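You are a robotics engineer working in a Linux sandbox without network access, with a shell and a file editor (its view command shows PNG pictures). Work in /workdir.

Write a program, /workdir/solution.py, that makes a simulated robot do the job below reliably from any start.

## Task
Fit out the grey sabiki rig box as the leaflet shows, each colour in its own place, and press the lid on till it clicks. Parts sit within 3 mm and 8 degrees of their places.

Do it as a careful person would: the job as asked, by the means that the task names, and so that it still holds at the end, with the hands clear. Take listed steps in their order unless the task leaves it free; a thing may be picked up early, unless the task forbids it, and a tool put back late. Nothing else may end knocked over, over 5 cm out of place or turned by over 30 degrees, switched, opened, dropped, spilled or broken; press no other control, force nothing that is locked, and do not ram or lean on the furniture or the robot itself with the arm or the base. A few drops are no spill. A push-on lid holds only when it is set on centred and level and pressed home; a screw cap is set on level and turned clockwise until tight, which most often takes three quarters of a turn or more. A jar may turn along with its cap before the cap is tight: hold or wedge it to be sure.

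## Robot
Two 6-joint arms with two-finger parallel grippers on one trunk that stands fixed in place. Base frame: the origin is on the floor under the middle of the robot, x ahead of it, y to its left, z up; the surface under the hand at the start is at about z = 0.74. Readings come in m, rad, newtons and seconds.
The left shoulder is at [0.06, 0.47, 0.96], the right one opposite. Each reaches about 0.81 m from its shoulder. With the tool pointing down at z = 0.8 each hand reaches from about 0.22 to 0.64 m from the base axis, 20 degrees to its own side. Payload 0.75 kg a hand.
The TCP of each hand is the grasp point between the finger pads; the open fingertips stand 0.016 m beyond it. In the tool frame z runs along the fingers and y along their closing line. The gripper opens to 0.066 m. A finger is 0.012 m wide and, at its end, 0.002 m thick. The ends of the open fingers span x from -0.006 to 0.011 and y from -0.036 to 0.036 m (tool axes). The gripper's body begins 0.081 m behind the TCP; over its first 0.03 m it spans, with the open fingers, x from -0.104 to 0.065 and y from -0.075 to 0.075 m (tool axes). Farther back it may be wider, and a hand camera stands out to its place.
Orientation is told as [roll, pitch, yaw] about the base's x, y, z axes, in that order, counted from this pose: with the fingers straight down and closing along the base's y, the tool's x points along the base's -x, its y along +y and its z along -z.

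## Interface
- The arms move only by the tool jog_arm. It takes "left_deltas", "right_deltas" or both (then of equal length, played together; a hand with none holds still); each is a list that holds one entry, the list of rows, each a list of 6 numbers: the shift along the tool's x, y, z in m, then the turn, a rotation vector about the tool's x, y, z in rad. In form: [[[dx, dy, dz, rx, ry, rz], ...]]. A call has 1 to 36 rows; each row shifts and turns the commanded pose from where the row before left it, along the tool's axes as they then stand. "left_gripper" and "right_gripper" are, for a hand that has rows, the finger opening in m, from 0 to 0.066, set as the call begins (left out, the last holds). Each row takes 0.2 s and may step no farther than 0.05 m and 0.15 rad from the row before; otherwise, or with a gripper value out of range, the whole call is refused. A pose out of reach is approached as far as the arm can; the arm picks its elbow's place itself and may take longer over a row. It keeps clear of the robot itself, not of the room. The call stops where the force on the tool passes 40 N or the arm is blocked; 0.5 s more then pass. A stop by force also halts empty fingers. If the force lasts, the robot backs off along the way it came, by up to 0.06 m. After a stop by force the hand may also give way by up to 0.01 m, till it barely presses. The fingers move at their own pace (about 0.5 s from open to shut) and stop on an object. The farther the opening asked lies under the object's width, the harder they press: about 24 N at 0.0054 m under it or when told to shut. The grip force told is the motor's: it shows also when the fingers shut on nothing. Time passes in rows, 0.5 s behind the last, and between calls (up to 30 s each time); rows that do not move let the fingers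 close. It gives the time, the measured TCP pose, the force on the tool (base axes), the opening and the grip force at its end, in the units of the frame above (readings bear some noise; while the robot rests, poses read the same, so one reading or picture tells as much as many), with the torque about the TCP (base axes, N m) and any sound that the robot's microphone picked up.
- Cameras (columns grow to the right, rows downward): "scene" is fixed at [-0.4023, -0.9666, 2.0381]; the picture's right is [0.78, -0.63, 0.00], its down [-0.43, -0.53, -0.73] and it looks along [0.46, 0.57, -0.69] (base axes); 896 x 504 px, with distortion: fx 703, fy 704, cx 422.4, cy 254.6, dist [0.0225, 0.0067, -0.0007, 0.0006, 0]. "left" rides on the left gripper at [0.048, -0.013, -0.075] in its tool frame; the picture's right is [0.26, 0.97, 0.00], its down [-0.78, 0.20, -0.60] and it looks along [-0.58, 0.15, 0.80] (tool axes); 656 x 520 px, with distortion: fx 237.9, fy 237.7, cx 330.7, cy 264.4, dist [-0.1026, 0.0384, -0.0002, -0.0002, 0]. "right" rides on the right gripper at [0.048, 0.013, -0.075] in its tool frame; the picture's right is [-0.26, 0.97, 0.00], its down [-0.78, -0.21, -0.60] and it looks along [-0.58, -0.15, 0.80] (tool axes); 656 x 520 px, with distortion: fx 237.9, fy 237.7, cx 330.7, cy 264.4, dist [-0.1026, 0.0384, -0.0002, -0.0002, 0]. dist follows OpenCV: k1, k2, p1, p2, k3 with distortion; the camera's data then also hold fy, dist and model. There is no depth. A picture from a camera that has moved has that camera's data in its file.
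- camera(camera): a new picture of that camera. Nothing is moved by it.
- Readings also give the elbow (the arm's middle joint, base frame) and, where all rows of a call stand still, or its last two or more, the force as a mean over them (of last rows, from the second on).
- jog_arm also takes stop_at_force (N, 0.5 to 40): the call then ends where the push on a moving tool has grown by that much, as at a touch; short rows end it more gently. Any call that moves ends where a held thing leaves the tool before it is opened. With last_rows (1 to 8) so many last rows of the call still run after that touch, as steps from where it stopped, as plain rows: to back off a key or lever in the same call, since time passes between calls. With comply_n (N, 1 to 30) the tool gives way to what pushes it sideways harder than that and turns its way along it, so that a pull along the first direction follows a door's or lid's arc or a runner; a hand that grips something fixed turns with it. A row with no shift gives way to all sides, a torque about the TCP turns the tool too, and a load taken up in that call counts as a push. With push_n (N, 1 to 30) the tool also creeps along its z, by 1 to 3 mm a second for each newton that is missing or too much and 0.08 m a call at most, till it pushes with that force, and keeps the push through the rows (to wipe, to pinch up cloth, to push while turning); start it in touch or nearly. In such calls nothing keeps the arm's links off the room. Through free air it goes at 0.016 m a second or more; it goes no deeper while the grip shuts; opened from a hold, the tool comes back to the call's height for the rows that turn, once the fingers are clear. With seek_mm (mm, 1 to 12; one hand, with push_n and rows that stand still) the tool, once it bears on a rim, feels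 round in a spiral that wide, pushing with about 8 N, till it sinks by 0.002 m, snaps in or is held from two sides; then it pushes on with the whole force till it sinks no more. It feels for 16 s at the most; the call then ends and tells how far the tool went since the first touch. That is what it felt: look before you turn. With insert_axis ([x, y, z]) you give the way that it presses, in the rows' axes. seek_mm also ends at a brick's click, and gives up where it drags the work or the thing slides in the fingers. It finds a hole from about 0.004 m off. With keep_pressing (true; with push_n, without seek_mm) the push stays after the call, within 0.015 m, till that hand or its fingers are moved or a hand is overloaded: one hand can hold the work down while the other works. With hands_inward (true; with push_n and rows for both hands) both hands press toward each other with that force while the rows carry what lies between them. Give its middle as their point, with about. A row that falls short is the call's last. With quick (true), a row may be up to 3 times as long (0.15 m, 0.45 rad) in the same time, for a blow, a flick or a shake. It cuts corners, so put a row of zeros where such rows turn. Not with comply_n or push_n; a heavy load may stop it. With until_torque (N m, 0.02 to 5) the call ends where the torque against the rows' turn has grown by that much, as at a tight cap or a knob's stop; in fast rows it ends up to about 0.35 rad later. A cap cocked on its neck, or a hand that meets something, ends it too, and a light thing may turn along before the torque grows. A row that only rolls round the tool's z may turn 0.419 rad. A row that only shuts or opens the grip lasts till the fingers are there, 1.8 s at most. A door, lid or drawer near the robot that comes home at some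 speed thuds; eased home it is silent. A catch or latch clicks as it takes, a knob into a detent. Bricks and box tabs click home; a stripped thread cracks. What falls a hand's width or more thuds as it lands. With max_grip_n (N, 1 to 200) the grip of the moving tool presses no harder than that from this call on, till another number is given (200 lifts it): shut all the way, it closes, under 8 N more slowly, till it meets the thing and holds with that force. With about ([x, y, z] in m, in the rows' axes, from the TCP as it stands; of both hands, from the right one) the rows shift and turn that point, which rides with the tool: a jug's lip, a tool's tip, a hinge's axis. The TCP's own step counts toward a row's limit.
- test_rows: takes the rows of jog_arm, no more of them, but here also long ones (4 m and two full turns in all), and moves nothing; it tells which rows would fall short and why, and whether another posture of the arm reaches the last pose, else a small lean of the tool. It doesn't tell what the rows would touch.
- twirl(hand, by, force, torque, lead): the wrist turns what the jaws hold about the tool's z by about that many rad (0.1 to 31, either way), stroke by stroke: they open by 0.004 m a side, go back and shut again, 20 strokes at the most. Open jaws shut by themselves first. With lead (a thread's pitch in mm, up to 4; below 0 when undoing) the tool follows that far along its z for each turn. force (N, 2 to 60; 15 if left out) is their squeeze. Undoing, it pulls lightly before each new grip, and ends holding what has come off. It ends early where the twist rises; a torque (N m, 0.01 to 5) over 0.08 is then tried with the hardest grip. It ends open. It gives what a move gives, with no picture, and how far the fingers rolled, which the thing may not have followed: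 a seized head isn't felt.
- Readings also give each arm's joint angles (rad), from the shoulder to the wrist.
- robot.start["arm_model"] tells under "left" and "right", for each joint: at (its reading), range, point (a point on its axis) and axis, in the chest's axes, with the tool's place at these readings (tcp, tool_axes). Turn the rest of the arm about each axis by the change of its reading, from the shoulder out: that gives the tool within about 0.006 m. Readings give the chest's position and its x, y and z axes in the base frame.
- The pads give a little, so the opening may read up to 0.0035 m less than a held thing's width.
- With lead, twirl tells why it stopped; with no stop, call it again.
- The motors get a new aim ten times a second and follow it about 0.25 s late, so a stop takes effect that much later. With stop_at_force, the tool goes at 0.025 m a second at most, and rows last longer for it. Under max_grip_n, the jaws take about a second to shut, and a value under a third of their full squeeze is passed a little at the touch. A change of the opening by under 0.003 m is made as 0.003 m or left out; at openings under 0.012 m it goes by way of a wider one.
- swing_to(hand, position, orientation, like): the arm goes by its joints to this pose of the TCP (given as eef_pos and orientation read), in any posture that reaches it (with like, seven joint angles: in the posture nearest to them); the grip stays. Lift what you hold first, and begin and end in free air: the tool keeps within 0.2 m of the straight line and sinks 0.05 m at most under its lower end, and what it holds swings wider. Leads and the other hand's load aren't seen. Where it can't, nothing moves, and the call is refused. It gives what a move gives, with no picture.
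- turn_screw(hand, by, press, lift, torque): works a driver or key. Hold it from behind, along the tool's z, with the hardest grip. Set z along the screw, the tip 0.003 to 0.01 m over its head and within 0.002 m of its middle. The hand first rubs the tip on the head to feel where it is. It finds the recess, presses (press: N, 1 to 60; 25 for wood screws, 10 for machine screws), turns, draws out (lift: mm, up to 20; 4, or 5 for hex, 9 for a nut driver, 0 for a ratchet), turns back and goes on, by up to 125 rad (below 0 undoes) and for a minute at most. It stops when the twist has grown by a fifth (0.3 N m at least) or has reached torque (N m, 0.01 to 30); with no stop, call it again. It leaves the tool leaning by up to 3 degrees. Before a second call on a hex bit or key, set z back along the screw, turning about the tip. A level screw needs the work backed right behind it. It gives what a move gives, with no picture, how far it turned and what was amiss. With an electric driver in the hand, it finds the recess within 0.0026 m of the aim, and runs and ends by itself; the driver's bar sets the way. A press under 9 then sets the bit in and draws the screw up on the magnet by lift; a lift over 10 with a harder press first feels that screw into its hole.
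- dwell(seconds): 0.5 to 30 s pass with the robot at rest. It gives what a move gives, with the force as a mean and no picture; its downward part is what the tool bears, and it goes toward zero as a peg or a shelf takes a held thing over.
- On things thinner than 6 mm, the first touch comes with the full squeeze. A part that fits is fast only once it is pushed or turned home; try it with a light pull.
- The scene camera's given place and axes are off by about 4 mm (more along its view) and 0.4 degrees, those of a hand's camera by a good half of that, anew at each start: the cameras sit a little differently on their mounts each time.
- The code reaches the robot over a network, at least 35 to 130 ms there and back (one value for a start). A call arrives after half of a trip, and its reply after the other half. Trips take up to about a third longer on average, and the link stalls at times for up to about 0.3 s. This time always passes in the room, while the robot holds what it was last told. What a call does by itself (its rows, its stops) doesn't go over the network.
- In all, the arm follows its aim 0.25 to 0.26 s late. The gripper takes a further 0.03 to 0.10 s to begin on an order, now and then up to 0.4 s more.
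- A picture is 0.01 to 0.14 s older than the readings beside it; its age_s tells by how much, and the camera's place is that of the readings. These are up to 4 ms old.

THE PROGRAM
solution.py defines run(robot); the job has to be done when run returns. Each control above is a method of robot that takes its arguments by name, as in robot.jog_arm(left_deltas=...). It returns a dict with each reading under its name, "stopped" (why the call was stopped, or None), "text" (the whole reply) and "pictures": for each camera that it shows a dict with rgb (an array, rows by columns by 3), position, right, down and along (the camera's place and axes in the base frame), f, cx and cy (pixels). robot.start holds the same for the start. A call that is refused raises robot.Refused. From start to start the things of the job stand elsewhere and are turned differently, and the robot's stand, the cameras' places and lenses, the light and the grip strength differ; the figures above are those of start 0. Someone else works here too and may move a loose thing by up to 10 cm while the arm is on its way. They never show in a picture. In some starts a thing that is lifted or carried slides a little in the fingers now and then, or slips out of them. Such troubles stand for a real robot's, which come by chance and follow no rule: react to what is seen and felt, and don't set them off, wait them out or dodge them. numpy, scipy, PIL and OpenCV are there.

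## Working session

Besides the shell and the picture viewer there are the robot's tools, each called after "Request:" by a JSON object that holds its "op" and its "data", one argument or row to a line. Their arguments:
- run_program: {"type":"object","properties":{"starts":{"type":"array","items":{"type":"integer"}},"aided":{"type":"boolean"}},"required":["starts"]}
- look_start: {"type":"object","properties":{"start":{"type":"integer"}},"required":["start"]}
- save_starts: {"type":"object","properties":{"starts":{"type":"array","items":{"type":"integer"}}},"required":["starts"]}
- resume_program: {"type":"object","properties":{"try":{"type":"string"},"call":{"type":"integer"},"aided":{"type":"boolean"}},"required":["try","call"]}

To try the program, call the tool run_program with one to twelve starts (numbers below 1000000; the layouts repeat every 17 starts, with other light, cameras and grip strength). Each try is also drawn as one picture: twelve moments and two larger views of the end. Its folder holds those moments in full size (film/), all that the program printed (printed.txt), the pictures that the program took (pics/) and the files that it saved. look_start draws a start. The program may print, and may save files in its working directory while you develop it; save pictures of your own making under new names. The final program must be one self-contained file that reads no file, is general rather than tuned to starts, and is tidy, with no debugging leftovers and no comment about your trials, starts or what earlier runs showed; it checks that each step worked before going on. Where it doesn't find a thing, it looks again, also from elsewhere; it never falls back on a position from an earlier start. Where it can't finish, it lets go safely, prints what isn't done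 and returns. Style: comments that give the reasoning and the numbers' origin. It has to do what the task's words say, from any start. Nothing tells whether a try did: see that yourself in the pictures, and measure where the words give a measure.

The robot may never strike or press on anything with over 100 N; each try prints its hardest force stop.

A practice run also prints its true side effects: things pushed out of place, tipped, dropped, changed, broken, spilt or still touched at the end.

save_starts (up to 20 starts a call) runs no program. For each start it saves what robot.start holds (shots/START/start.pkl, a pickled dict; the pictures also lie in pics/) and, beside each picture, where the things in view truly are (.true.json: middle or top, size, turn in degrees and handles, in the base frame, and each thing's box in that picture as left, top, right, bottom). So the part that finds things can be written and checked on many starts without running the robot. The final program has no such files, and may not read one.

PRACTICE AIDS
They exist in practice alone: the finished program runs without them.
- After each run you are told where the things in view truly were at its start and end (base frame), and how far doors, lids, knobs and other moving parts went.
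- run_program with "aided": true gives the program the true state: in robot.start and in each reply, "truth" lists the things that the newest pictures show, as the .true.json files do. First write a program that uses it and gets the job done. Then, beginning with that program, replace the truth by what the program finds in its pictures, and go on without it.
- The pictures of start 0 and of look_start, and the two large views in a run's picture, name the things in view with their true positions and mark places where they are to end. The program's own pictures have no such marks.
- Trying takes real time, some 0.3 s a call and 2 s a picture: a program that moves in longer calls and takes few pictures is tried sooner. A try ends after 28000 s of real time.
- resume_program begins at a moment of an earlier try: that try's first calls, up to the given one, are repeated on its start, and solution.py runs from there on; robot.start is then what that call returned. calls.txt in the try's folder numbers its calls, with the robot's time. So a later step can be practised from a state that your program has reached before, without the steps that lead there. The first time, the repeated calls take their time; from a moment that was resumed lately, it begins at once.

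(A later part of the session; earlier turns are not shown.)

```bash
cd /workdir && cat src/50_arm.py
```

```text
# ------------------------------------------------------------------ the arms

JOINTS = [0, 1, 3, 4, 5, 6]         # the third of the seven readings belongs to no joint


class Setback(Exception):
    """Something did not go as planned."""


def about(axis, angles):
    """Rotation matrices about a coordinate axis (0, 1, 2) for an array of angles."""
    i, j = (axis + 1) % 3, (axis + 2) % 3
    result = np.zeros(np.shape(angles) + (3, 3))
    result[..., axis, axis] = 1
    result[..., i, i] = result[..., j, j] = np.cos(angles)
    result[..., j, i], result[..., i, j] = np.sin(angles), -np.sin(angles)
    return result


class Linkage:
    """The arm as its readings take it to be: waist, shoulder, elbow and a three-axis wrist."""

    def __init__(self, start, side):
        model = start["arm_model"][side]
        shoulder, elbow, wrist, tcp = 1000 * np.array([model["point"][i] for i in (1, 3, 5)] + [model["tcp"]])
        self.shoulder = shoulder + 1000 * np.array(start["chest position"])
        self.upper, self.fore, self.hand = np.linalg.norm([elbow - shoulder, wrist - elbow, tcp - wrist], axis=1)
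        self.sense = np.sign(model["axis"][0][2])       # the left arm's rolling joints count the other way
        outward = about(2, self.sense * model["at"][0])[:, 0]
        self.crank = np.arctan2((elbow - shoulder) @ outward, (elbow - shoulder)[2]) - model["at"][1]
        self.limits = np.array(model["range"])[JOINTS].T

    def forward(self, q):
        q = np.moveaxis(q, -1, 0)
        waist = about(2, self.sense * q[0])
        forearm = waist @ about(1, q[1] + q[2])
        axes = forearm @ about(2, self.sense * q[3]) @ about(1, q[4]) @ about(2, self.sense * q[5])
        result = np.tile(np.eye(4), q.shape[1:] + (1, 1))
        result[..., :3, :3] = axes
        result[..., :3, 3] = (self.shoulder + self.upper * (waist @ about(1, q[1] + self.crank))[..., 2]
                              + self.fore * forearm[..., 2] + self.hand * axes[..., 2])
        return result

    def reach(self, q):
        """How far out from the shoulder the wrist is."""
        return self.upper * np.sin(q[1] + self.crank) + self.fore * np.sin(q[1] + q[2])

    def joints(self, tools):
        """Joint angles with the elbow up; for a pose out of reach, those with the elbow nearly straight."""
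        x, y, z = np.moveaxis(tools[..., :3, 3] - self.hand * tools[..., :3, 2] - self.shoulder, -1, 0)
        bend = np.arccos(((x * x + y * y + z * z - self.upper ** 2 - self.fore ** 2)
                          / (2 * self.upper * self.fore)).clip(-1, 0.985))
        waist = np.arctan2(y, x)
        lift = np.arctan2(np.hypot(x, y), z) - np.arctan2(self.fore * np.sin(bend), self.upper + self.fore * np.cos(bend))
        m = np.swapaxes(about(2, waist) @ about(1, lift + bend), -1, -2) @ tools[..., :3, :3]
        return np.stack([self.sense * waist, lift - self.crank, bend + self.crank,
                         self.sense * np.arctan2(m[..., 1, 2], m[..., 0, 2]), np.arccos(m[..., 2, 2].clip(-1, 1)),
                         self.sense * np.arctan2(m[..., 2, 1], -m[..., 2, 0])], -1)


class Calibration:
    """Where the hand truly is in kit axes for given joint readings, learnt from the pictures.

    A Kalman filter holds 18 errors: of the arm's footing, of each joint's zero and of the hand on the wrist.
    """

    ENCODER = 0.45e-3       # rad; the joints read in steps of 1.5 mrad
    DRIFT = 0.25e-3         # rad per picture, for what the 18 errors do not explain

    def __init__(self, links, kit_in_base, q):
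        self.links = links
        self.footing = inverse(kit_in_base) @ pose(links.shoulder)
        self.errors, self.cov = np.zeros(18), np.zeros((18, 18))
        # The hand is degrees off in its bearing but only millimetres in its place, so at a usual
        # posture the errors cancel, except for the 12 mm to which the scene camera finds the kit.
        cancel = np.eye(18)
        cancel[:3, 3:] = -self._linear(q)[0][:3, 3:]
        root = cancel * np.r_[[12.0] * 3, [0.015] * 3, [0.04] * 6, [3.0] * 3, [0.01] * 3]
        self.cov = self.doubt = root @ root.T
        self.learnt = False

    def _ends(self, errors):
        return nudged(self.footing, errors[:6]) @ pose(-self.links.shoulder), nudged(np.eye(4), errors[12:])

    def tool(self, q, errors=None):
        errors = self.errors if errors is None else errors
        foot, tip = self._ends(errors)
        return foot @ self.links.forward(q + errors[6:12]) @ tip

    def joints(self, tools):
        foot, tip = self._ends(self.errors)
        return self.links.joints(inverse(foot) @ tools @ inverse(tip)) - self.errors[6:12]

    def _linear(self, q):
        """The tool's derivatives by the errors, and the covariance of its pose."""
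        now = self.tool(q)
        slopes = np.array([difference(self.tool(q, self.errors + 1e-5 * e), now) for e in np.eye(18)]).T / 1e-5
        by_joints = slopes[:, 6:12]
        return slopes, slopes @ self.cov @ slopes.T + self.ENCODER ** 2 * by_joints @ by_joints.T + spread(0.15, 0.03)

    def spread(self, q):
        return self._linear(q)[1]

    def learn(self, q, match):
        """Take over a match that was made with spread(q) as its prior."""
        slopes, prior = self._linear(q)
        gain = self.cov @ slopes.T @ np.linalg.inv(prior)
        aim = nudged(self.tool(q), slopes @ gain @ difference(match.pose, self.tool(q)))
        self.errors = self.errors + gain @ difference(match.pose, self.tool(q))
        self.errors = self.errors + gain @ difference(aim, self.tool(q))        # what the linear step left over
        self.cov = self.cov - gain @ (prior - match.cov) @ gain.T
        self.cov[6:12, 6:12] += self.DRIFT ** 2 * np.eye(6)
        self.learnt = True

    def loosen(self, share):
        self.cov = self.cov + share ** 2 * self.doubt


def finger_shape(side):
    """A finger in tool axes with its tip on y = 0, from its outline in the hand's camera.

    Only its outer part is plain enough to be matched; the rest just hides what lies behind it.
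    """
    def ring(z, x0, x1, y0, y1):
        return [(x0, side * y0, z), (x1, side * y0, z), (x1, side * y1, z), (x0, side * y1, z)]

    waist = ring(-18, -13.3, 15.6, 3.2, 15.6)
    return Shape([Solid([ring(15.7, -1.2, 8.8, 0, 1.1), waist], (0, 0, 0)),
                  Solid([waist, ring(-52, -26, 23, 6.5, 31)], (0, 0, 0), drawn=False),
                  Solid([ring(-38, -20, 19, 5.5, 26), ring(-50, -26, 28, 6, 33), ring(-85, -26, 28, 6, 33)],
                        (0, 0, 0), drawn=False)])


FINGERS = {side: finger_shape(side) for side in (-1, 1)}
TIPS = np.array([(3.8, -8, 15.7), (3.8, 8, 15.7)])      # tool axes: two points between the fingertips
WIDE_OPEN = 66.0
TOOL_DOWN = np.diag([-1.0, 1.0, -1.0])


def eased(count):
    """Shares of a way that start and end gently."""
    share = np.arange(1, count + 1) / count
    return (share + share ** 2 * (3 - 2 * share)) / 2


def line(start, end, pace):
    """Poses on the straight way between two, about 'pace' mm apart."""
    way = difference(end, start)
    count = int(max(np.linalg.norm(way[:3]) / pace, np.linalg.norm(way[3:]) / 0.08)) + 1
    return [nudged(start, share * way) for share in np.arange(1, count + 1) / count]


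class Load:
    """A part in the fingers, with its width between the pads and what the opening reads on it."""

    def __init__(self, part, where, width, gap):
        self.part, self.width, self.gap = part, width, gap
        self.seat = where       # tool axes: where it was gripped, or last seen to slide to
        self.pose = where       # and where the newest picture shows it


class Arm:
    """One arm, moved in kit axes in spite of its soft, sticky joints.

    A joint rests anywhere within its play of its command plus a sag, and trails by that play when it moves.
    So commands lead by the play. The figures are from step tests; the sag is learnt further at each landing.
    """

    PLAY = 1e-3 * np.array([2.2, 0, 6.5, 3.5, 3.5, 3])
    SAG = 1e-3 * np.array([0, 4.5, 10, 0, -1.5, -1.5])
    BY_REACH = 1e-3 * np.array([0, 0.035, 0, 0, 0, 0])      # per mm: the shoulder bears more, the farther out
    STIFFNESS = np.array([400, 400, 300, 70, 70, 70])       # N m per rad
    ROLLING = np.array([True, False, False, True, False, True])
    DROP = 10           # mm of descent, after which every joint that takes part has used up its play

    def __init__(self, robot, side):
        self.robot, self.side = robot, side
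        self.links, self.calibration = Linkage(robot.start, side), None
        # Parked, the hand hangs over its own end of the board, out of the other's way.
        self.parked = self.links.joints(pose((300, 330 if side == "left" else -330, 1000), TOOL_DOWN))
        self.sag, self.lesson = self.SAG.copy(), None
        self.way = np.zeros(6)      # which way each joint was last driven
        self.read(robot.start)
        self.aim, self.aim_known = self.links.forward(self.q), False        # the commanded pose, in the base frame
        told = pose(1000 * np.array(robot.start[side + "_eef_pos"]),
                    Rotation.from_euler("xyz", robot.start[side + "_orientation"]).as_matrix() @ TOOL_DOWN)
        self.mount = inverse(told) @ View(robot.start["pictures"][side]).told
        self.load = None

    def read(self, reply):
        self.reply = reply
        self.q = np.array(reply[self.side + "_joint angles"])[JOINTS]
        self.gap = 1000 * reply[self.side + "_finger_gap"]
        self.force = np.array(reply.get(self.side + "_mean force", reply[self.side + "_force"]))

    @property
    def tool(self):
        return self.calibration.tool(self.q)

    def fingers(self, tool):
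        return [Body(shape, tool @ pose(side * self.gap / 2 * Y)) for side, shape in FINGERS.items()]

    def carried(self, tool):
        """The fingers and what they hold."""
        return self.fingers(tool) + ([Body(self.load.part.shape, tool @ self.load.pose)] if self.load else [])

    def load_points(self):
        return carry(self.load.pose, self.load.part.shape.points[::4]) if self.load else np.zeros((0, 3))

    def swing(self, q):
        """Go to a posture by an absolute command, after which the commanded pose is known for sure."""
        aim = self.links.forward(q)
        angles = Rotation.from_matrix(aim[:3, :3] @ TOOL_DOWN).as_euler("xyz")
        self.read(self.robot.swing_to(hand=self.side, position=(aim[:3, 3] / 1000).tolist(),
                                      orientation=angles.tolist(), like=np.insert(q, 2, 0).tolist()))
        self.aim, self.aim_known, self.lesson, self.way = aim, True, None, np.zeros(6)

    def lose_aim(self):
        """After a stop or a push the robot goes on from about where the tool is."""
        self.aim, self.aim_known, self.way = self.links.forward(self.q), False, np.zeros(6)

    def send(self, aims, opening=None, **options):
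        """Command these poses one after the other. Returns why the arm stopped short, or None."""
        rows = []
        for aim in aims:
            way = difference(aim, self.aim)
            for left in range(int(max(np.linalg.norm(way[:3]) / 49, np.linalg.norm(way[3:]) / 0.147)) + 1, 0, -1):
                shift, twist = difference(aim, self.aim).reshape(2, 3) @ self.aim[:3, :3] / left
                rows.append(np.r_[shift / 1000, twist].round(4))        # the robot takes four decimals
                self.aim = self.aim @ pose(1000 * rows[-1][:3], rotation(rows[-1][3:]))
        if opening is not None:
            options[self.side + "_gripper"] = float(np.clip(opening, 0, WIDE_OPEN)) / 1000
        for first in range(0, len(rows), 36):
            self.read(self.robot.jog_arm(**{self.side + "_deltas": [np.array(rows[first:first + 36]).tolist()]}, **options))
            if self.reply["stopped"]:
                self.lose_aim()
                return self.reply["stopped"]
        return None

    def _band(self, q):
        """The joints' sag and play in a posture."""
        more = self.BY_REACH * self.links.reach(q)
        return self.sag + more, self.PLAY + more

    def _learn_sag(self):
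        """Learn from the last landing. This waits till the next move, as a picture may tell the joints more finely."""
        if self.lesson is not None:
            sag, play = self._band(self.q)
            lag = self.q - self.links.joints(self.aim) - sag
            self.sag += 0.4 * np.where(self.lesson != 0, lag + self.lesson * play, lag - lag.clip(-play, play))
            self.lesson = None

    def follow(self, tools, learn=False, **options):
        """Go through these tool poses, one a row."""
        self._learn_sag()
        now = turned_at = self.q
        # A rolling joint is best commanded to the middle of its play, where the scatter does not move it.
        command = np.where(self.ROLLING, now - self.sag, self.links.joints(self.aim))
        aims, way = [], np.where(self.ROLLING, 0, self.way)
        for goal in self.calibration.joints(np.array(tools)):
            sag, play = self._band(goal)
            onward = (goal - now) * way > 0
            moving = onward | (np.abs(goal - now) > 0.3 * play)     # turning round for less would only add error
            turned_at = np.where(moving & ~onward, now, turned_at)
            way, now = np.where(moving, np.sign(goal - now), way), np.where(moving, goal, now)
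            command = np.where(moving, goal - sag + play * way, command)
            aims.append(self.links.forward(command))
        self.way = way
        stopped = self.send(aims + aims[-1:], **options)
        if learn and not stopped:
            self.lesson = way * (np.abs(now - turned_at) > 2e-3)
        return stopped

    def shift(self, goal, pace=6.0, **options):
        return self.follow(line(self.tool, goal, pace), **options)

    def land(self, goal, via=(), then=(), **options):
        """Come straight down on a pose, which is the one way to reach it within about half a millimetre."""
        above = raised(goal, self.DROP)
        path = list(via) + line(via[-1] if len(via) else self.tool, above, 12) + [above] + line(above, goal, 4)
        return self.follow(path + ([goal] + list(then) if len(then) else []), learn=not len(then), **options)

    def miss(self, goal, points):
        """How far the points (tool axes) lie from where the goal has them: sideways at most, and their mean height."""
        off = carry(self.tool, points) - carry(goal, points)
        return np.linalg.norm(off[:, :2], axis=1).max(), off[:, 2].mean()

    def set_fingers(self, opening, **options):
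        self._learn_sag()
        self.send([self.aim] * 2, opening, **options)

    def bear_down(self, force):
        """Bring the force on the tool toward this many N, straight up.

        A command that just lies deeper would also push sideways, since the arm is stiffest along its length.
        So each joint is led by the torque that is still missing there.
        """
        tip = self.links.forward(self.q) @ pose(TIPS.mean(0))
        levers = [(self.links.forward(self.q + 1e-4 * e) @ pose(TIPS.mean(0)) - tip)[:3, 3] / 0.1 for e in np.eye(6)]
        lead = np.array(levers) @ (self.force - force * Z) / self.STIFFNESS
        command = self.links.joints(self.aim)
        return self.send([self.links.forward(command + share * lead) for share in (0.5, 1, 1, 1)])

    def heard(self, *sounds):
        return any(sound in line for sound in sounds for line in self.reply["text"].splitlines() if line.startswith("heard"))
```

```bash
cd /workdir && cat src/70_find.py && cat dev/hooks.py dev/e2.py dev/tplan.py dev/ed.py dev/lg.sh
```

```text
# ------------------------------------------------------------------ finding things

def locate_kit(view, kit):
    """The kit's pose in the base frame from the scene camera, or None. The view is left in kit axes."""
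    # It lies within the arms' reach on the table, whose top is at 740 mm, and faces the robot.
    seeds = [pose((450, y, 740 - TABLE_Z), rotation(Z * yaw * DEG)) for y in (0, -90, 90) for yaw in range(-30, 31, 10)]
    view.pose = view.told
    best = max((align(view, [Body(kit.shape, seed)], [], seed, spread((60, 60, 5), (0.3, 0.3, 4))) for seed in seeds),
               key=lambda match: match.score)
    view.pose = inverse(best.pose) @ view.told
    if fit_camera(view, [kit], [], np.eye(4), spread(6, 0.5)).score < 0.25:
        return None
    return view.told @ inverse(view.pose)


def locate_easel(view, kit):
    """The leaflet's easel, which stands somewhere behind the board, or None."""
    best = max((fit_body(view, Body(EASEL, pose((165, y, TABLE_Z + 1))), [kit], spread((25, 40, 0.5), (0.1, 0.3, 6)))
                for y in (-120, -40, 40, 120)), key=lambda match: match.score)
    return Body(EASEL, best.pose) if best.score > 0.35 else None


class Tints:
    """Tells how much the pixels of a view look like a colour, in the light that the kit is seen in."""

    PITCH = 4       # px between the rays that sample the known bodies

    def __init__(self, view, bodies):
        columns, rows = (np.arange((self.PITCH - 1) / 2, size, self.PITCH) for size in view.size)
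        pixels = np.stack(np.meshgrid(columns, rows), -1).reshape(-1, 2)
        _, colour, owner = cast(bodies + view.hand, view.eye, view.rays(pixels))
        board = (colour == BOARD).all(1)
        self.gain = np.median(view.colours(pixels[board]) / BOARD, 0) if board.sum() > 30 else np.ones(3)
        self.logs = np.log(cv2.GaussianBlur(view.rgb, (0, 0), 0.7) + DARK)

        def as_picture(values):
            return cv2.resize(values.reshape(len(rows), len(columns), -1).astype(np.float32), tuple(view.size))

        # Nothing is to be looked for on the fingers, or on the leaflet with its pictures of the parts.
        hidden = np.array([body.shape is EASEL for body in bodies] + [True] * len(view.hand) + [False])[owner]
        self.free = 1 - cv2.dilate(as_picture(hidden), np.ones((7, 7)))
        self.explained = cv2.dilate(self.like(as_picture(colour)), np.ones((5, 5)))

    def like(self, colour):
        wanted = np.log(np.minimum(self.gain * colour, 255) + DARK).astype(np.float32)
        ratio = self.logs - wanted
        shade = ratio.mean(-1)
        tint = ((ratio - shade[..., None]) ** 2).sum(-1)
        # Shadows and side faces are darker by up to half; strong colours vary the most in their tint.
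        width = 0.04 + 0.25 * wanted.std(-1)
        return (1 + tint / width ** 2 + ((shade + 0.25) / 0.5) ** 2) ** -3 * self.free

    def odds(self, colour):
        """From 0 to 1, how much better the colour accounts for each pixel than the known bodies do."""
        like = self.like(colour)
        return (like / (like + self.explained + 0.01)).astype(np.float32)


def resting(shift, yaw, footing=LEVEL):
    """The covariance of a part at rest. One camera hardly tells how far a part is; the height of its footing does."""
    lean, height = footing
    return spread((shift, shift, height), (lean, lean, yaw))


def outline_scores(view, odds, corners):
    """How well outlines, each given by a set of corners, enclose a patch of high odds."""
    pixels = view.pixels(corners)
    ways = np.array([level(angle)[:2] for angle in range(0, 360, 30)])
    rim = np.take_along_axis(pixels, (pixels @ ways.T).argmax(1)[..., None], 1)
    rim = np.concatenate([rim, (rim + np.roll(rim, 1, 1)) / 2], 1)
    middle = rim.mean(1, keepdims=True)
    inside = np.mean([lookup(odds, middle + share * (rim - middle)).mean(1) for share in (0.85, 0.7, 0.4)], 0)
    outside = lookup(odds, middle + 1.15 * (rim - middle) + 2 * unit(rim - middle)).mean(1)
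    return (inside - 0.5 * outside) * (view.shows(rim).mean(1) > 0.7)


def patch_scores(view, odds, patches, poses):
    return np.mean([outline_scores(view, odds, patch @ np.swapaxes(poses[:, :3, :3], 1, 2) + poses[:, None, :3, 3])
                    for patch in patches], 0)


def guesses(view, part, rest, odds, patches, terrain):
    """Scores and poses of the part at rest, anywhere on the table, whose patches best match the odds."""
    middle = carry(rest, patches[len(patches) // 2].mean(0))
    rest = pose(-middle * [1, 1, 0]) @ rest         # so that it spins about that patch
    grid = np.mgrid[-260:260:3, -480:480:3].reshape(2, -1).T
    spots = np.c_[grid, terrain.under(grid, 5)]
    pixels = view.pixels(spots + middle * Z)
    in_view = view.shows(pixels) & (unit(spots - view.eye) @ view.pose[:3, 2] > 0.4) & (spots[:, 2] < 60)
    blobs = cv2.GaussianBlur(odds, (0, 0), 4) - 0.7 * cv2.blur(odds, (45, 45))
    spots = spots[np.argsort(-lookup(blobs, pixels) * in_view)[:200]]
    turns = np.array(part.distinct(spins(Z, 48 if part.shape.radius > 40 else 24) @ rest))
    poses = products(np.array([pose(spot) for spot in spots]), turns)
    poses = poses[terrain.room(poses, part.shape.points[::len(part.shape.points) // 40], 0) > -5]
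    if not len(poses):
        return
    scores = patch_scores(view, odds, patches, poses)
    scores -= 0.2 * (poses[:, 2, 3] - rest[2, 3] > FLOOR_Z + 1)         # few things come to rest on top of others
    least = max(0.15, 0.6 * scores.max())
    for _ in range(3):
        if scores.max() > least:
            best = poses[scores.argmax()]
            yield scores.max(), best
            scores[np.linalg.norm(poses[:, :3, 3] - best[:3, 3], axis=1) < 10] = 0


def label_vote(view, part, where):
    """From -1 to 1, how well the side that faces the camera shows the part's label the right way round."""
    eye = carry(inverse(where), view.eye)
    if part.label is None or abs(eye[0]) < part.half[0] + 0.2 * np.linalg.norm(eye):
        return 0.0
    up, across = np.meshgrid(np.arange(-22, 22, 0.5), np.arange(-10, 10, 0.5))
    face = np.stack([np.full_like(up, part.half[0]), across, up], -1) * [np.sign(eye[0]), np.sign(eye[0]), 1]
    patch = view.colours(view.pixels(carry(where, face))).mean(-1)
    return float(cv2.matchTemplate(patch, part.label, cv2.TM_CCOEFF_NORMED).max())


def tell_apart(view, part, others, where, footing):
    """The best match among the poses in which the part would fill about the same space."""
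    matches = [fit_body(view, Body(part.shape, alike), others, resting(1.5, 2, footing), view.hand)
               for alike in part.look_alikes(where)]
    return max(matches, key=lambda m: m.count * (m.score - 0.3 + 0.5 * label_vote(view, part, m.pose)))


def all_guesses(view, part, terrain, tints):
    """Scores, poses and footings: in the part's berths, and at rest anywhere else."""
    rests = []
    for rest in part.rests:
        if not any(np.abs((np.abs(rest[2, :3]) - np.abs(other[2, :3])) @ part.half) < 2 for other in rests):
            rests.append(rest)
    berths = [berth.pose for berth in part.relays] + [part.place] * (part.host is None or part.host.pose is not None)
    for colour, patches in part.keys:
        odds = tints.odds(colour)
        for where, score in zip(berths, patch_scores(view, odds, patches, np.array(berths))):
            if score > 0.1 and terrain.under(where[:3, 3], 0) < where[2, 3] + 12 * (part.host is not None):
                yield score, where, SLOTTED
        for rest in rests:
            for score, where in guesses(view, part, rest, odds, patches, terrain):
                yield score, where, LEVEL if where[2, 3] - rest[2, 3] < 1 else PERCHED


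class Sighting:
    """A part that was searched for, scored by the sum of the shares of its edges and its colour that show."""

    SURE, LIKELY = 1.1, 0.7

    def __init__(self, where=None, footing=None, score=LIKELY):
        self.pose, self.footing, self.score = where, footing, score


def search(view, part, others, terrain, tints, best):
    """The better of the given sighting and the part's best match anywhere in the view."""
    for outline, where, footing in all_guesses(view, part, terrain, tints):
        match = fit_body(view, Body(part.shape, where), others, resting(3, 8, footing), view.hand)
        if match.score > part.least_score - 0.15 and match.score + outline > best.score - 0.3:
            match = tell_apart(view, part, others, match.pose, footing)
            # The few edges of a part that would be mostly hidden are easily matched by chance.
            bare = len(Edges(view, [Body(part.shape, match.pose)], [])) + 1
            score = match.score + outline - max(0.6 - match.count / bare, 0)
            if match.score > part.least_score and match.count >= 20 and score > best.score:
                best = Sighting(match.pose, footing, score)
        if best.score > Sighting.SURE + 0.2:
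            break
    return best


# ================================================================== development only
import sys, pickle as _pk, time as _tm, traceback as _tb
np.set_printoptions(suppress=True, linewidth=220, precision=2)
_LOG = open('log.txt', 'w'); _REC = {'looks': [], 'sends': []}; _ST = {'n': 0, 't': 0, 'truth': {}, 'bench': None}
def log(*a):
    print('%4d %6.1f' % (_ST['n'], _ST['t']), *a, file=_LOG, flush=True)
def _dump():
    _pk.dump(_REC, open('rec.pkl', 'wb'))
def _fmt(d): return '(%s | %s)' % (' '.join('%.1f' % x for x in d[:3]), ' '.join('%.1f' % x for x in d[3:] / DEG))
class _Proxy:
    def __init__(s, r):
        s._r = r; s.start = r.start; s.Refused = r.Refused; s._see(r.start)
    def _see(s, rep):
        _ST['t'] = rep.get('t', _ST['t'])
        tr = rep.get('truth') or []
        for t in (tr['things'] if isinstance(tr, dict) else tr):
            _ST['truth'][t['name']] = t
    def __getattr__(s, k):
        def f(**kw):
            rep = getattr(s._r, k)(**kw); _ST['n'] += 1; s._see(rep)
            if rep.get('stopped'): log('STOPPED', rep['stopped'])
            for line in rep.get('text', '').split('\n'):
                if any(w in line for w in ('sound', 'click', 'thud', 'heard', 'crack')): log('SOUND', line)
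            return rep
        return f
def _wrap(cls, name, after):
    old = getattr(cls, name) if cls else globals()[name]
    def new(*a, **k):
        r = old(*a, **k); after(r, *a, **k); return r
    if cls: setattr(cls, name, new)
    else: globals()[name] = new
_send = Arm.send
def _send2(s, aims, opening=None, **o):
    q0, a0, t0 = s.q.copy(), s.aim.copy(), _ST['t']
    r = _send(s, aims, opening, **o)
    _REC['sends'].append(dict(n=_ST['n'], side=s.side, q0=q0, a0=a0, aims=np.array(aims), q=s.q.copy(), sag=s.sag.copy(), t0=t0, t=_ST['t'], o=o, opening=opening, load=s.load and s.load.part.name,
                              reply={k: v for k, v in s.reply.items() if k not in ('pictures', 'truth')}))
    return r
Arm.send = _send2
def _after_follow(r, s, tools, learn=False, **k):
    log('    ' + ('land ' if learn else 'move '), s.side[0], 'at', s.tool[:3, 3].round(1), 'off', _fmt(difference(s.tool, tools[-1])), 'lag', (1e3 * (s.q - s.links.joints(s.aim))).round().astype(int), 'sag', (1e3 * s.sag).round().astype(int), 'F', s.reply[s.side + '_force'], 'gap %.1f' % s.gap)
    _ST['goal'] = tools[-1]
_wrap(Arm, 'follow', _after_follow)
_wrap(Arm, 'set_fingers', lambda r, s, o, **k: log('    fingers', s.side[0], '%.1f -> %.1f' % (o, s.gap), 'N', s.reply[s.side + '_finger_force'], k))
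_wrap(Bench, 'travel', lambda r, b, s, goal, *a, **k: log('  travel', s.side[0], goal[:3, 3].round(), 'z', goal[:3, 2], 'q', s.q))
_fc = fit_camera; _FC = []
def fit_camera(*a, **k):
    m = _fc(*a, **k); _FC.append(m.score); return m
_look = Bench.look
def _look2(b, arm):
    T0 = arm.tool; _FC.clear(); v = _look(b, arm); v.score = max(_FC); _ST['bench'] = b
    log('   look', arm.side[0], 'score %.2f' % v.score, '*' * (len(_FC) - 1), 'news', _fmt(difference(arm.tool, T0)), 'off', _fmt(difference(arm.tool, _ST['goal'])))
    v.rec = dict(n=_ST['n'], side=arm.side, pose=v.pose, tool=arm.tool, gap=arm.gap, load=arm.load and arm.load.part.name, which=arm.load and int(arm.load.part.name == 'short divider' and arm.load.part.berth.pose[1, 3] < 0), in_hand=arm.load and arm.load.pose, score=v.score,
                 parts=[(p.name, p.pose) for p in b.parts], easel=[f.pose for f in b.fixtures[1:]], mount=arm.mount, q=arm.q.copy())
    _REC['looks'].append(v.rec)
    return v
Bench.look = _look2
_fb = fit_body; _FB = []
def fit_body(*a, **k):
    m = _fb(*a, **k); _FB.append('%.2f/%d' % (m.score, m.count)); return m
_see = Bench.see
def _see2(b, v, p, *c, **k):
    P = p.pose; _FB.clear(); r = _see(b, v, p, *c, **k)
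    log('   see', p.name, r, *_FB, 'moved', _fmt(difference(p.pose, P)), 'at', p.pose[:3, 3].round(1), p.footing)
    if hasattr(v, 'rec'): v.rec['parts'] = [(p.name, p.pose) for p in b.parts]
    return r
Bench.see = _see2
_sl = Bench.see_load
def _sl2(b, arm, v):
    L = arm.load; P = L.seat; _FB.clear(); r = _sl(b, arm, v)
    log('   load', r, *_FB, 'SLIPPED' if L.seat is not P else '', 'from seat', _fmt(difference(L.pose, P)), 'at', (arm.tool @ L.pose)[:3, 3].round(1)); v.rec['in_hand'] = L.pose
    return r
Bench.see_load = _sl2
_wrap(Bench, 'fit_mount', lambda r, b, arm: log('mount', arm.side, arm.mount[:3, 3]))
_wrap(Bench, 'sort_winders', lambda r, b, v, w: log('winders', ''.join(p.name[0] for p in sorted([p for p in b.parts if 'winder' in p.name], key=lambda p: p.pose[1, 3])) == 'ybrpgot', [(p.name[:3], int(p.pose[1, 3])) for p in b.parts if 'winder' in p.name]))
_wrap(Route, 'pick', lambda r, s, *a: log(' pick', s.part.name, r and (r[0].side, int(r[1]), float(s.part.widths[r[1]]))))
_wrap(Route, 'berth_for', lambda r, s, *a: log(' berth', r and (r[0].pose[:3, 3].round(1), r[1])))
_wrap(Setting, 'passes', lambda r, s, o, *a, **k: log('   passes', _fmt(o), r, 'part off', _fmt(difference(s.arm.tool @ s.load.pose, s.target))))
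def _pp(T): return 'None' if T is None else '%s z%s x%s' % (T[:3, 3].round(1), T[:3, 2].round(2), T[:3, 0].round(2))
_wrap(None, 'search', lambda r, v, p, o, t, ti, b: r is not b and log('   search', p.name, '%.2f' % r.score, _pp(r.pose), r.footing))
_ta = tell_apart
def tell_apart(v, p, o, w, f):
    _FB.clear(); r = _ta(v, p, o, w, f)
    if len(_FB) > 1 and sys._getframe(1).f_code.co_name != 'search': log('   apart', p.name, *_FB, 'label %.2f' % label_vote(v, p, r.pose), 'turned %.0f' % p.error(r.pose, w)[1])
    return r
_wrap(Arm, 'bear_down', lambda r, s, f: log('    bear', f, s.tool[:3, 3].round(1), 'z', s.tool[:3, 2], 'F', s.force, 'M', s.reply[s.side + '_moment'], 'lag', (1e3 * (s.q - s.links.joints(s.aim))).round().astype(int)))
_wrap(Setting, 'go_in', lambda r, s, h, a: log('  GO_IN', s.part.name, r, 'height', h, 'final' if s.spare or s.berth.pose[2, 3] else ''))
_wrap(Setting, 'line_up', lambda r, s: log('  lined up', r, 'part off', _fmt(difference(s.arm.tool @ s.load.pose, s.target))))
def _after_fit(r, b, p, *a):
    if _ST.get(id(p)) == id(p.pose): return
    _ST[id(p)] = id(p.pose)
    log('== FIT', p.name, r, None if p.pose is None or p.host is not None and p.host.pose is None else _fmt(difference(p.pose, p.twin_nearest(p.place, p.pose)))); _dump()
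_wrap(None, 'fit', _after_fit)
_print = print
def print(*a, **k):
    _print(*a, **k)
    if 'file' not in k: log('PRINT', *a)
def true_find(b, part, view=None):
    T = _ST['truth']
    if part.name == 'lid': part.pose = pose((-25, -255, 23)); return
    if part.name not in T: raise Setback('no truth')
    ref = _ST['origin']; t = T[part.name]
    R = rotation(Z * (t['yaw'] + 90) * DEG)
    if t['tilt'] > 45: R = rotation(Z * t['yaw'] * DEG) @ rotation(X * np.pi / 2)
    part.pose = pose(1000 * np.array(t['centre']) - ref, R)
_run = run
def run(robot):
    robot = _Proxy(robot)
    key = tuple(robot.start['left_eef_pos']); st = _STARTS.get(key); _ST['start'] = st
    if st is not None: _ST['origin'] = np.array([480 + 50 * (st == 15), 10 - 50 * (st == 0) + 50 * (st in (1, 8, 10, 15)), 758.])
    try:
        globals().get('experiment', _run)(robot)
    except Exception:
        log(_tb.format_exc()); _print(_tb.format_exc()[-600:])
    finally:
        log('END'); _dump()
PLAN={0:['snap carton','lid'],3:['green bead tube','lid'],4:['pink bead tube','lid'],16:['green bead tube','lid'],14:['purple winder','lid'],8:['long divider','lid'],
      9:['short divider','lid'],10:['sinker rack','16 mm sinker','14 mm sinker'],11:['red winder','yellow winder','lid'],12:['snap carton','pink bead tube','lid'],13:['lid'],15:['teal winder','lid']}
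def experiment(robot):
    b=Bench(robot);b.get_ready();b.survey()
    for p in b.parts:
        if p.name in PLAN.get(_ST['start'],[]): fit(b,p)
    if in_place(b.parts[-1]): log('PRESSED',press_home(b,b.parts[-1]))
    b.park()
# offline plan of the whole job on the true layouts
exec(open('/workdir/dev/lib.py').read())
def easels():
    f='/workdir/tmp/easels.pkl'
    if not os.path.exists(f):
        E={}
        for st in range(17):
            v=View(start(st)['pictures']['scene']);kit=Body(kit_shape());locate_kit(v,kit);e=locate_easel(v,kit);E[st]=e and e.pose
        pickle.dump(E,open(f,'wb'))
    return pickle.load(open(f,'rb'))
def bench_of(st):
    class R: pass
    r=R();r.start=start(st);b=Bench(r);E=easels()[st]
    for a in b.arms: a.calibration=Calibration(a.links,pose(origin(st)),a.q)
    b.fixtures+=[Body(EASEL,E)] if E is not None else [];b.ground=Terrain(b.fixtures);T={t['name']:t for t in truth(st)}
    for p in b.parts:
        if p.name=='lid': p.pose=pose((-25,-255,23)) if st!=14 else pose((-126,-279,23),rotation(Z*np.pi/2))
        elif 'winder' in p.name: p.pose=p.homes[['yellow','blue','red','purple','green','orange','teal'].index(p.name.split()[0])].pose
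        elif p.homes: p.pose=p.homes[0].pose
        else:
            t=T[p.name];R=rotation(Z*(t['yaw']+90)*DEG)
            if t['tilt']>45: R=rotation(Z*t['yaw']*DEG)@rotation(X*np.pi/2)
            p.pose=p.righted(pose(np.array(t['centre'])*1000-origin(st),R))
    return b
def plan(b,p):
    out=[]
    for _ in range(5):
        r=Route(p,b.arms,b.terrain(p));c=r.pick(b.working)
        if c is None: out.append('NOPICK');break
        a,g=c;b.working=a;a.load=Load(p,inverse(p.grips[g]),p.widths[g],1);t0=p.pose@p.grips[g];ch=r.berth_for(a)
        if ch is None: out.append('NOBERTH');a.load=None;break
        p.pose=ch[0].pose;t1=p.pose@p.grips[g];a.load=None
        out.append('%s%s%d>%d'%(a.side[0],'' if p.grip_costs[g]<1 else '!',np.degrees(np.arccos(-t0[2,2].clip(-1,1))),np.degrees(np.arccos(-t1[2,2].clip(-1,1))))+('' if ch[1] else '@%d,%d'%tuple(p.pose[:2,3])))
        if ch[1]: return '+'.join(out)
    p.pose=p.place;return '+'.join(out)+'***'
if __name__=='__main__':
  for st in map(int,sys.argv[1:]):
    b=bench_of(st);t=time.time();L=[]
    for p in b.parts: L.append(p.name[:2]+p.name.split()[-1][0]+':'+plan(b,p))
    try: a,T=pressing_pose(b,np.array([0,0,81.]));pr='%s%d'%(a.side[0],np.degrees(np.arccos(-T[2,2])))
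    except Setback: pr='***'
    print(st,easels()[st] is not None and easels()[st][:2,3].round(),' '.join(l for l in L if '+' in l or '*' in l or '!' in l or max(map(int,l.split(':')[1][1:].split('>')))>30),'press',pr,'%.0fs'%(time.time()-t),flush=True)
def sub(path, old, new, count=1):
    s=open(path).read(); assert old in s, (path, old); open(path,'w').write(s.replace(old,new,count))
def between(path, a, b, new):
    s=open(path).read(); i=s.index(a); j=s.index(b,i) if b else len(s); open(path,'w').write(s[:i]+new+s[j:])
G,V,K,P,A,L,F,B,W=['/workdir/src/'+n+'.py' for n in('10_geom','20_vision','30_kit','40_parts','50_arm','60_plan','70_find','80_bench','85_work')];H='/workdir/dev/hooks.py'
#!/bin/bash
# lg.sh run start from to [pattern]
awk -v a=$3 -v b=$4 '$1+0>=a && $1+0<=b && $1 ~ /^[0-9]+$/' /workdir/runs/$1_start$2/log.txt | grep -E "${5:-.}" | cut -c1-230 | sed -E 's/  */ /g; s/np\.(int|float)64//g; s/^ ?([0-9]+) [0-9.]+ /\1 /; s/-0\.0/0/g; s/\b0\.0\b/0/g; s/\[ /[/g'
```

```bash
cd /workdir && cat src/20_vision.py && cat dev/lib.py dev/show.py
```

```text
# ------------------------------------------------------------------ pictures

class View:
    """A picture with its lens and the pose of its camera (columns: right, down, along)."""

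    def __init__(self, picture):
        self.rgb = np.asarray(picture["rgb"])[:, :, :3].astype(np.float32)
        self.size = np.array(self.rgb.shape[1::-1])
        self.focal = np.array([picture["f"], picture.get("fy", picture["f"])])
        self.middle = np.array([picture["cx"], picture["cy"]])
        self.lens = np.array(picture.get("dist", np.zeros(5)), float)
        axes = np.array([picture["right"], picture["down"], picture["along"]], float).T
        self.told = pose(1000 * np.array(picture["position"]), squared_up(axes))
        self.pose = self.told
        self.hand = []          # the bodies that ride with the camera and hide part of its picture

    @property
    def eye(self):
        return self.pose[:3, 3]

    def _distort(self, flat):
        k1, k2, p1, p2, k3 = self.lens
        x, y = flat[..., 0], flat[..., 1]
        r = x * x + y * y
        gain = 1 + r * (k1 + r * (k2 + r * k3))
        return np.stack([x * gain + 2 * p1 * x * y + p2 * (r + 2 * x * x),
                         y * gain + p1 * (r + 2 * y * y) + 2 * p2 * x * y], -1)

    def pixels(self, points):
        local = (points - self.eye) @ self.pose[:3, :3]
        return self._distort(local[..., :2] / np.maximum(local[..., 2:], 1.0)) * self.focal + self.middle

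    def rays(self, pixels):
        seen = (np.asarray(pixels, float) - self.middle) / self.focal
        flat = seen.copy()
        for _ in range(12):
            flat += 0.8 * (seen - self._distort(flat))
        return unit(np.concatenate([flat, np.ones_like(flat[..., :1])], -1) @ self.pose[:3, :3].T)

    def at_height(self, pixels, z):
        rays = self.rays(pixels)
        return self.eye + rays * (z - self.eye[2]) / np.minimum(rays[..., 2:], -1e-6)

    def shows(self, pixels, margin=3):
        inside = (pixels > margin) & (pixels < (self.size - 1 - margin).astype(np.float32))
        return inside[..., 0] & inside[..., 1]

    def colours(self, pixels):
        return lookup(self.rgb, pixels)

    @functools.lru_cache(maxsize=5)
    def slopes(self, blur):
        """Gradients in x and y of the blurred picture, and that picture."""
        soft = cv2.GaussianBlur(self.rgb, (0, 0), blur)
        return cv2.Sobel(soft, -1, 1, 0, scale=0.125), cv2.Sobel(soft, -1, 0, 1, scale=0.125), soft


def lookup(image, pixels):
    """Bilinear samples of an image at pixel positions of any shape."""
    pixels = np.asarray(pixels, np.float32)
    flat = pixels.reshape(-1, 2)
    padded = np.zeros((len(flat) // 512 * 512 + 512, 2), np.float32)
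    padded[:len(flat)] = flat
    found = cv2.remap(image, padded.reshape(-1, 512, 2), None, cv2.INTER_LINEAR, borderMode=cv2.BORDER_REPLICATE)
    return found.reshape(len(padded), -1)[:len(flat)].reshape(pixels.shape[:-1] + image.shape[2:])


DARK = 12.0     # grey levels added before ratios are taken, so that grain in the shadows is no edge


class Edges:
    """The visible edge points of some bodies, each with the change of colour expected across it.

    Colour changes are ratios, so they hold under any brightness and colour cast. With 'shadow',
    either side may also lie in a shadow that deep (a logarithm), such as the hand casts on a part.
    """

    def __init__(self, view, bodies, others, most=1200, side=1.2, shun=(), shadow=0.0):
        points, runs, lots, source = [], [], [], []
        for index, body in enumerate(bodies):
            shape = body.shape
            facing = ((carry(inverse(body.pose), view.eye) - shape.points) * shape.normals).sum(-1) > 0
            rows = np.flatnonzero((facing[0] != facing[1]) | (facing[0] & shape.sharp))
            points.append(carry(body.pose, shape.points[rows]))
            runs.append(shape.runs[rows] @ body.pose[:3, :3].T)
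            lots.append(shape.lots[rows])
            source.append(np.c_[np.full(len(rows), index), rows])
        points, runs, lots, source = map(np.concatenate, (points, runs, lots, source))
        pixels = view.pixels(points)
        along = view.pixels(points + runs) - pixels
        length = np.linalg.norm(along, axis=1)
        inside = view.shows(pixels) & ((points - view.eye) @ view.pose[:3, 2] > 10)
        # About one point in 2 px is all that holds news; about half of those picked turn out hidden.
        pitch = max(2.0, np.minimum(length[inside], 8).sum() / (2 * most))
        rows = np.flatnonzero(inside & (lots < length / pitch))
        everything = list(bodies) + list(others) + list(shun)
        distance = np.linalg.norm(points[rows] - view.eye, axis=1)
        rows = rows[cast(everything, view.eye, unit(points[rows] - view.eye))[0] > distance - 0.4]
        across = unit(along[rows])[:, ::-1] * [1, -1]
        _, colour, _ = cast(everything, view.eye, view.rays(
            np.concatenate([pixels[rows] + side * across, pixels[rows] - side * across])))
        change = np.subtract(*np.split(np.log(colour + DARK), 2))
        size = np.linalg.norm(change, axis=1)
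        keep = size > 0.12
        if shun:
            # Beside a finger the finger's own outline would be taken for the edge.
            probes = np.concatenate([pixels[rows] + (side + 3) * across, pixels[rows] - (side + 3) * across])
            keep &= (cast(shun, view.eye, view.rays(probes))[2] < 0).reshape(2, -1).all(0)
        rows = rows[keep]
        self.points, self.runs, self.source = points[rows], runs[rows], source[rows]
        self.size = size[keep]
        changes = [unit(change[keep])] + [0.88 * unit(change[keep] + s * shadow) for s in (-1, 1) if shadow]
        self.changes = np.stack(changes, 1).astype(np.float32)

    def __len__(self):
        return len(self.points)

    def in_picture(self, view, motion, pivot):
        """Pixels, their derivatives by a step about the pivot, and the directions across the edges."""
        points = carry(motion, self.points)
        pixels = view.pixels(points)
        by_shift = np.stack([view.pixels(points + 0.1 * axis) - pixels for axis in (X, Y, Z)], -1) / 0.1
        by_turn = np.cross((points - pivot)[:, None], by_shift)
        across = unit(np.einsum("nij,nj->ni", by_shift, self.runs @ motion[:3, :3].T))[:, ::-1] * [1, -1]
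        return pixels, np.concatenate([by_shift, by_turn], -1), across

    def response(self, view, pixels, across, blur):
        """How much the picture at pixels (points x trials x 2) looks like each edge, from 0 to 1, and the raw slope."""
        gx, gy, soft = (np.ascontiguousarray(lookup(image, pixels).swapaxes(1, 2)) for image in view.slopes(blur))
        nx, ny = across.T.astype(np.float32)[:, :, None, None]
        slope = gx * nx + gy * ny
        scale = np.float32(2.5 * np.hypot(blur, 0.8)) / (soft + DARK)       # from a blurred step's slope to its height
        wanted = np.maximum((self.changes @ (slope * scale)).max(1), 0)
        total = ((gx * gx + gy * gy) * scale * scale).sum(1)
        # An edge of another direction or another colour change counts for little.
        strength = wanted * wanted * wanted / (total + 1e-4)
        half = np.minimum(0.25 * self.size, 0.25).astype(np.float32)[:, None]
        return strength ** 2 / (strength ** 2 + half ** 2) * view.shows(pixels, 1), (self.changes @ slope).max(1)

    def candidates(self, view, pixels, across, reach, blur):
        """Offsets (px) and strengths of the three best edges within reach across each point."""
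        pitch = max(1.0, blur / 1.5)
        offsets = np.arange(-np.ceil(reach / pitch) - 1, np.ceil(reach / pitch) + 2) * pitch
        strength, slope = self.response(view, pixels[:, None] + offsets[:, None] * across[:, None], across, blur)
        before, here, after = slope[:, :-2], slope[:, 1:-1], slope[:, 2:]
        strength = strength[:, 1:-1] * ((here > before) & (here >= after))
        place = offsets[1:-1] + 0.5 * pitch * (before - after) / np.minimum(before + after - 2 * here, -1e-6)
        best = np.argsort(-strength, axis=1)[:, :3]
        return np.take_along_axis(place, best, 1).clip(-99, 99), np.take_along_axis(strength, best, 1)


class Match:
    """Outcome of a fit: the pose, its covariance, and the share of the expected edges that was seen."""

    def __init__(self, where, cov, score, count):
        self.pose, self.cov, self.score, self.count = where, cov, score, count


RANDOM = np.random.default_rng(0)


def rough_steps(view, edges, pivot, cov, blurs, keep):
    """The best few steps from a random search within the covariance, narrowed down blur by blur."""
    values, vectors = np.linalg.eigh(cov)
    root = vectors * np.sqrt(values.clip(0))
    pixels, slopes, across = edges.in_picture(view, np.eye(4), pivot)
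    moves = (slopes @ root).astype(np.float32)
    sway = np.sqrt((moves ** 2).sum(1).mean(0)) + 1e-6          # px moved per standard deviation
    trials = RANDOM.normal(size=(int(np.clip(2 * sway @ sway, 900, 5000)), 6))
    trials[0] = 0
    for blur in blurs:
        places = pixels[:, None].astype(np.float32) + (moves @ trials.T.astype(np.float32)).transpose(0, 2, 1)
        score = edges.response(view, places, across, blur)[0].mean(0) - 0.004 * (trials ** 2).sum(1)
        ranked = trials[np.argsort(-score)]
        best = []
        for trial in ranked[:200]:
            if len(best) < 6 and all(np.linalg.norm((trial - b) * sway) > 1.5 * blur for b in best):
                best.append(trial)
        jitter = RANDOM.normal(size=(len(best), 60, 6)) * np.minimum(0.6 * blur / sway, 0.6)
        jitter[:, 0] = 0
        trials = (np.array(best)[:, None] + jitter).reshape(-1, 6)
    return [root @ b for b in best[:keep]]


def refine(view, edges, frame, step, cov, reaches, prior=None):
    """Fit the pose of a frame that carries the edges, starting a step away from it."""
    information = np.linalg.inv(cov)
    prior = frame if prior is None else prior
    now = nudged(frame, step)
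    normal, score = information, 0.0
    if len(edges) < 8:
        return Match(now, cov, score, len(edges))
    for reach in reaches:
        pixels, slopes, across = edges.in_picture(view, now @ inverse(frame), now[:3, 3])
        jacobian = np.einsum("ni,nij->nj", across, slopes)
        place, strength = edges.candidates(view, pixels, across, reach, 0.8 if reach < 7 else 1.5)
        off, step = difference(now, prior), np.zeros(6)
        for width in np.geomspace(reach / 2, max(reach / 5, 0.7), 6):
            miss = place - (jacobian @ step)[:, None]
            weight = strength * np.exp(-0.5 * (miss / width) ** 2)
            weight /= weight.sum(1, keepdims=True) + 0.25
            # Neighbouring points share their errors: together they count as 1 px each, not a fraction.
            scale = 1 / max(width, 1.0) ** 2
            normal = information + scale * jacobian.T @ (weight.sum(1)[:, None] * jacobian)
            step = np.linalg.solve(normal, scale * jacobian.T @ (weight * place).sum(1) - information @ off)
        score = (strength * np.exp(-0.5 * (place - (jacobian @ step)[:, None]) ** 2)).max(1).mean()
        now = nudged(now, step)
    return Match(now, np.linalg.inv(normal), score, len(edges))


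def sway_px(view, edges, pivot, cov):
    """How far the edges may lie off in the picture (root mean square, px)."""
    slopes = edges.in_picture(view, np.eye(4), pivot)[1]
    return np.sqrt(np.einsum("nij,jk,nik->n", slopes, cov, slopes).mean())


def align(view, bodies, others, frame, cov, **options):
    """Match of the frame that carries the bodies; the bodies themselves are left where they are."""
    edges = Edges(view, bodies, others, 500, **options)
    if len(edges) < 8:
        return Match(frame, cov, 0.0, 0)
    sway = sway_px(view, edges, frame[:3, 3], cov)
    steps = [np.zeros(6)]
    if sway > 3:
        blurs = [blur for blur in (8.0, 5.0, 3.0, 1.5) if blur < sway / 2.5] or [1.5]
        coarse = Edges(view, bodies, others, 200, side=max(blurs[0] / 1.5, 1.2), **options)
        if len(coarse) >= 8:
            steps += rough_steps(view, coarse, frame[:3, 3], cov, blurs + [1.5], 3)
    reaches = (8, 4) if sway > 3 else (5,)
    return max((refine(view, edges, frame, step, cov, reaches) for step in steps), key=lambda m: m.score)


def fit_body(view, body, others, cov, shun=(), shadow=0.6):
    """Match of one body near its pose."""
    rough = align(view, [body], others, body.pose, cov, shun=shun, shadow=shadow)
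    edges = Edges(view, [Body(body.shape, rough.pose)], others, shun=shun, shadow=shadow)
    return refine(view, edges, rough.pose, np.zeros(6), cov, (4, 2.5), prior=body.pose)


def fit_camera(view, bodies, others, frame, cov, shun=()):
    """Correct the view's pose by bodies that are known to stand still.

    The camera rides on the frame, as do the shunned bodies (the fingers and what they hold);
    all are moved. Returns the match of the frame.
    """
    def ride(world_motion):
        back = inverse(world_motion)
        view.pose = back @ view.pose
        for body in shun:
            body.pose = back @ body.pose
        return back

    now = ride(align(view, bodies, others, frame, cov, shun=shun).pose @ inverse(frame)) @ frame
    edges = Edges(view, bodies, others, 1500, shun=shun)
    match = refine(view, edges, now, np.zeros(6), cov, (4, 2.5), prior=now @ inverse(frame) @ now)
    match.pose = ride(match.pose @ inverse(now)) @ now
    return match


import os
os.environ['OMP_NUM_THREADS']='1';os.environ['OPENBLAS_NUM_THREADS']='1'
import sys,pickle,json,glob,time
for f in sorted(glob.glob('/workdir/src/*.py')): exec(compile(open(f).read(),f,'exec'))
np.set_printoptions(suppress=True,linewidth=200,precision=2)
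def draw(view,edges,sc=2,g=0.7,im=None,col=(0,255,0)):
    if im is None: im=(cv2.resize(view.rgb[:,:,::-1]/255,None,fx=sc,fy=sc,interpolation=cv2.INTER_CUBIC).clip(0,1)**g*255).astype(np.uint8)
    for u in view.pixels(edges.points): 
        x,y=np.round((u+.5)*sc-.5).astype(int);im[max(y,0):y+min(sc,2),max(x,0):x+min(sc,2)]=col
    return im
def truth(st):
    seen={}
    for c in ['scene','right','left']:
        for t in json.load(open(f'/workdir/shots/{st}/pics/000_{c}.true.json'))['things']: seen[(t['name'],tuple(t['centre']))]=t
    return list(seen.values())
def origin(st):
    st%=17;return np.array([480+50*(st==15),10-50*(st==0)+50*(st in(1,8,10,15)),758.])
def start(st): return pickle.load(open(f'/workdir/shots/{st}/start.pkl','rb'))
def sheet(ims,cols,out='/workdir/tmp/a.png'):
    h=max(i.shape[0] for i in ims);w=max(i.shape[1] for i in ims)
    ims=[cv2.copyMakeBorder(i,0,h-i.shape[0],0,w-i.shape[1],0) for i in ims]
    while len(ims)%cols: ims.append(np.zeros_like(ims[0]))
    cv2.imwrite(out,np.vstack([np.hstack(ims[i:i+cols]) for i in range(0,len(ims),cols)]))
def offline(run,st,n=-1):
    """A bench in the recorded state of a look, with ideal calibration."""
    class R: pass
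    r=R();r.start=start(st%17);b=Bench(r);rec=pickle.load(open(f'/workdir/runs/{run}_start{st}/rec.pkl','rb'))['looks']
    rec=rec[n] if n<0 else [x for x in rec if x['n']<=n][-1]
    for a in b.arms: a.calibration=Calibration(a.links,pose(origin(st)),a.q)
    b.fixtures+=[Body(EASEL,T) for T in rec['easel']];b.ground=Terrain(b.fixtures)
    for p,(_,T) in zip(b.parts,rec['parts']): p.pose=T
    return b
# show.py run start n[,n..] [scale] [crop]: pictures with the believed edges
exec(open('/workdir/dev/lib.py').read())
def load_view(folder,rec):
    fs=sorted(glob.glob(f'{folder}/pics/*_{rec["side"]}.png'));R=rec
    return fs
def views(folder):
    R=pickle.load(open(folder+'/rec.pkl','rb'))['looks'];out={}
    for side in('left','right'):
        fs=sorted(glob.glob(f'{folder}/pics/*_{side}.png'),key=lambda f:int(f.split('/')[-1].split('_')[0]))[3:]
        for f,r in zip(fs,[r for r in R if r['side']==side]): r['file']=f;out[r['n']]=r
    return out
def make(r):
    j=json.load(open(r['file'][:-3]+'json'));j['rgb']=cv2.imread(r['file'])[:,:,::-1];v=View(j);v.pose=r['pose']
    parts=[p for g in leaflet_steps() for p in g]
    for p,(n,T) in zip(parts,r['parts']): p.pose=T
    v.load=None
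    if r['load']:
        c=[p for p in parts if p.name==r['load']];held=r['tool']@r['in_hand']
        v.load=c[r.get('which') or 0] if len(c)>1 else c[0];v.load.pose=held
    v.fingers=[Body(sh,r['tool']@pose(s*r['gap']/2*Y)) for s,sh in FINGERS.items()];v.hand=v.fingers
    v.parts=parts;v.fix=[Body(kit_shape())]+[Body(EASEL,T) for T in r['easel']];v.rec=r
    return v
if __name__=='__main__' and len(sys.argv)>3:
    V=views(f'/workdir/runs/{sys.argv[1]}_start{sys.argv[2]}');sc=float(sys.argv[4]) if len(sys.argv)>4 else 1
    crop=list(map(int,sys.argv[5].split(','))) if len(sys.argv)>5 else [0,0,656,520];ims=[];plain=len(sys.argv)>6
    for n in map(int,sys.argv[3].split(',')):
        v=make(V[n]);P=[p for p in v.parts if p.pose is not None]
        im=(cv2.resize(v.rgb[:,:,::-1]/255,None,fx=sc,fy=sc,interpolation=cv2.INTER_CUBIC).clip(0,1)**.75*255).astype(np.uint8)
        for bodies,others,col in(() if plain else((v.fix[:1],P,(0,255,0)),(P,v.fix,(255,0,255)))):
            for u in v.pixels(Edges(v,bodies,others,3000,shun=v.fingers).points): x,y=np.round((u+.5)*sc-.5).astype(int);im[y:y+1+(sc>2.5),x:x+1+(sc>2.5)]=col
        im=im[int(crop[1]*sc):int(crop[3]*sc),int(crop[0]*sc):int(crop[2]*sc)].copy();cv2.putText(im,str(n),(5,18),0,.6,(0,255,255),1);ims.append(im)
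    sheet(ims,max(1,min(len(ims),int(1500//ims[0].shape[1]))))
```

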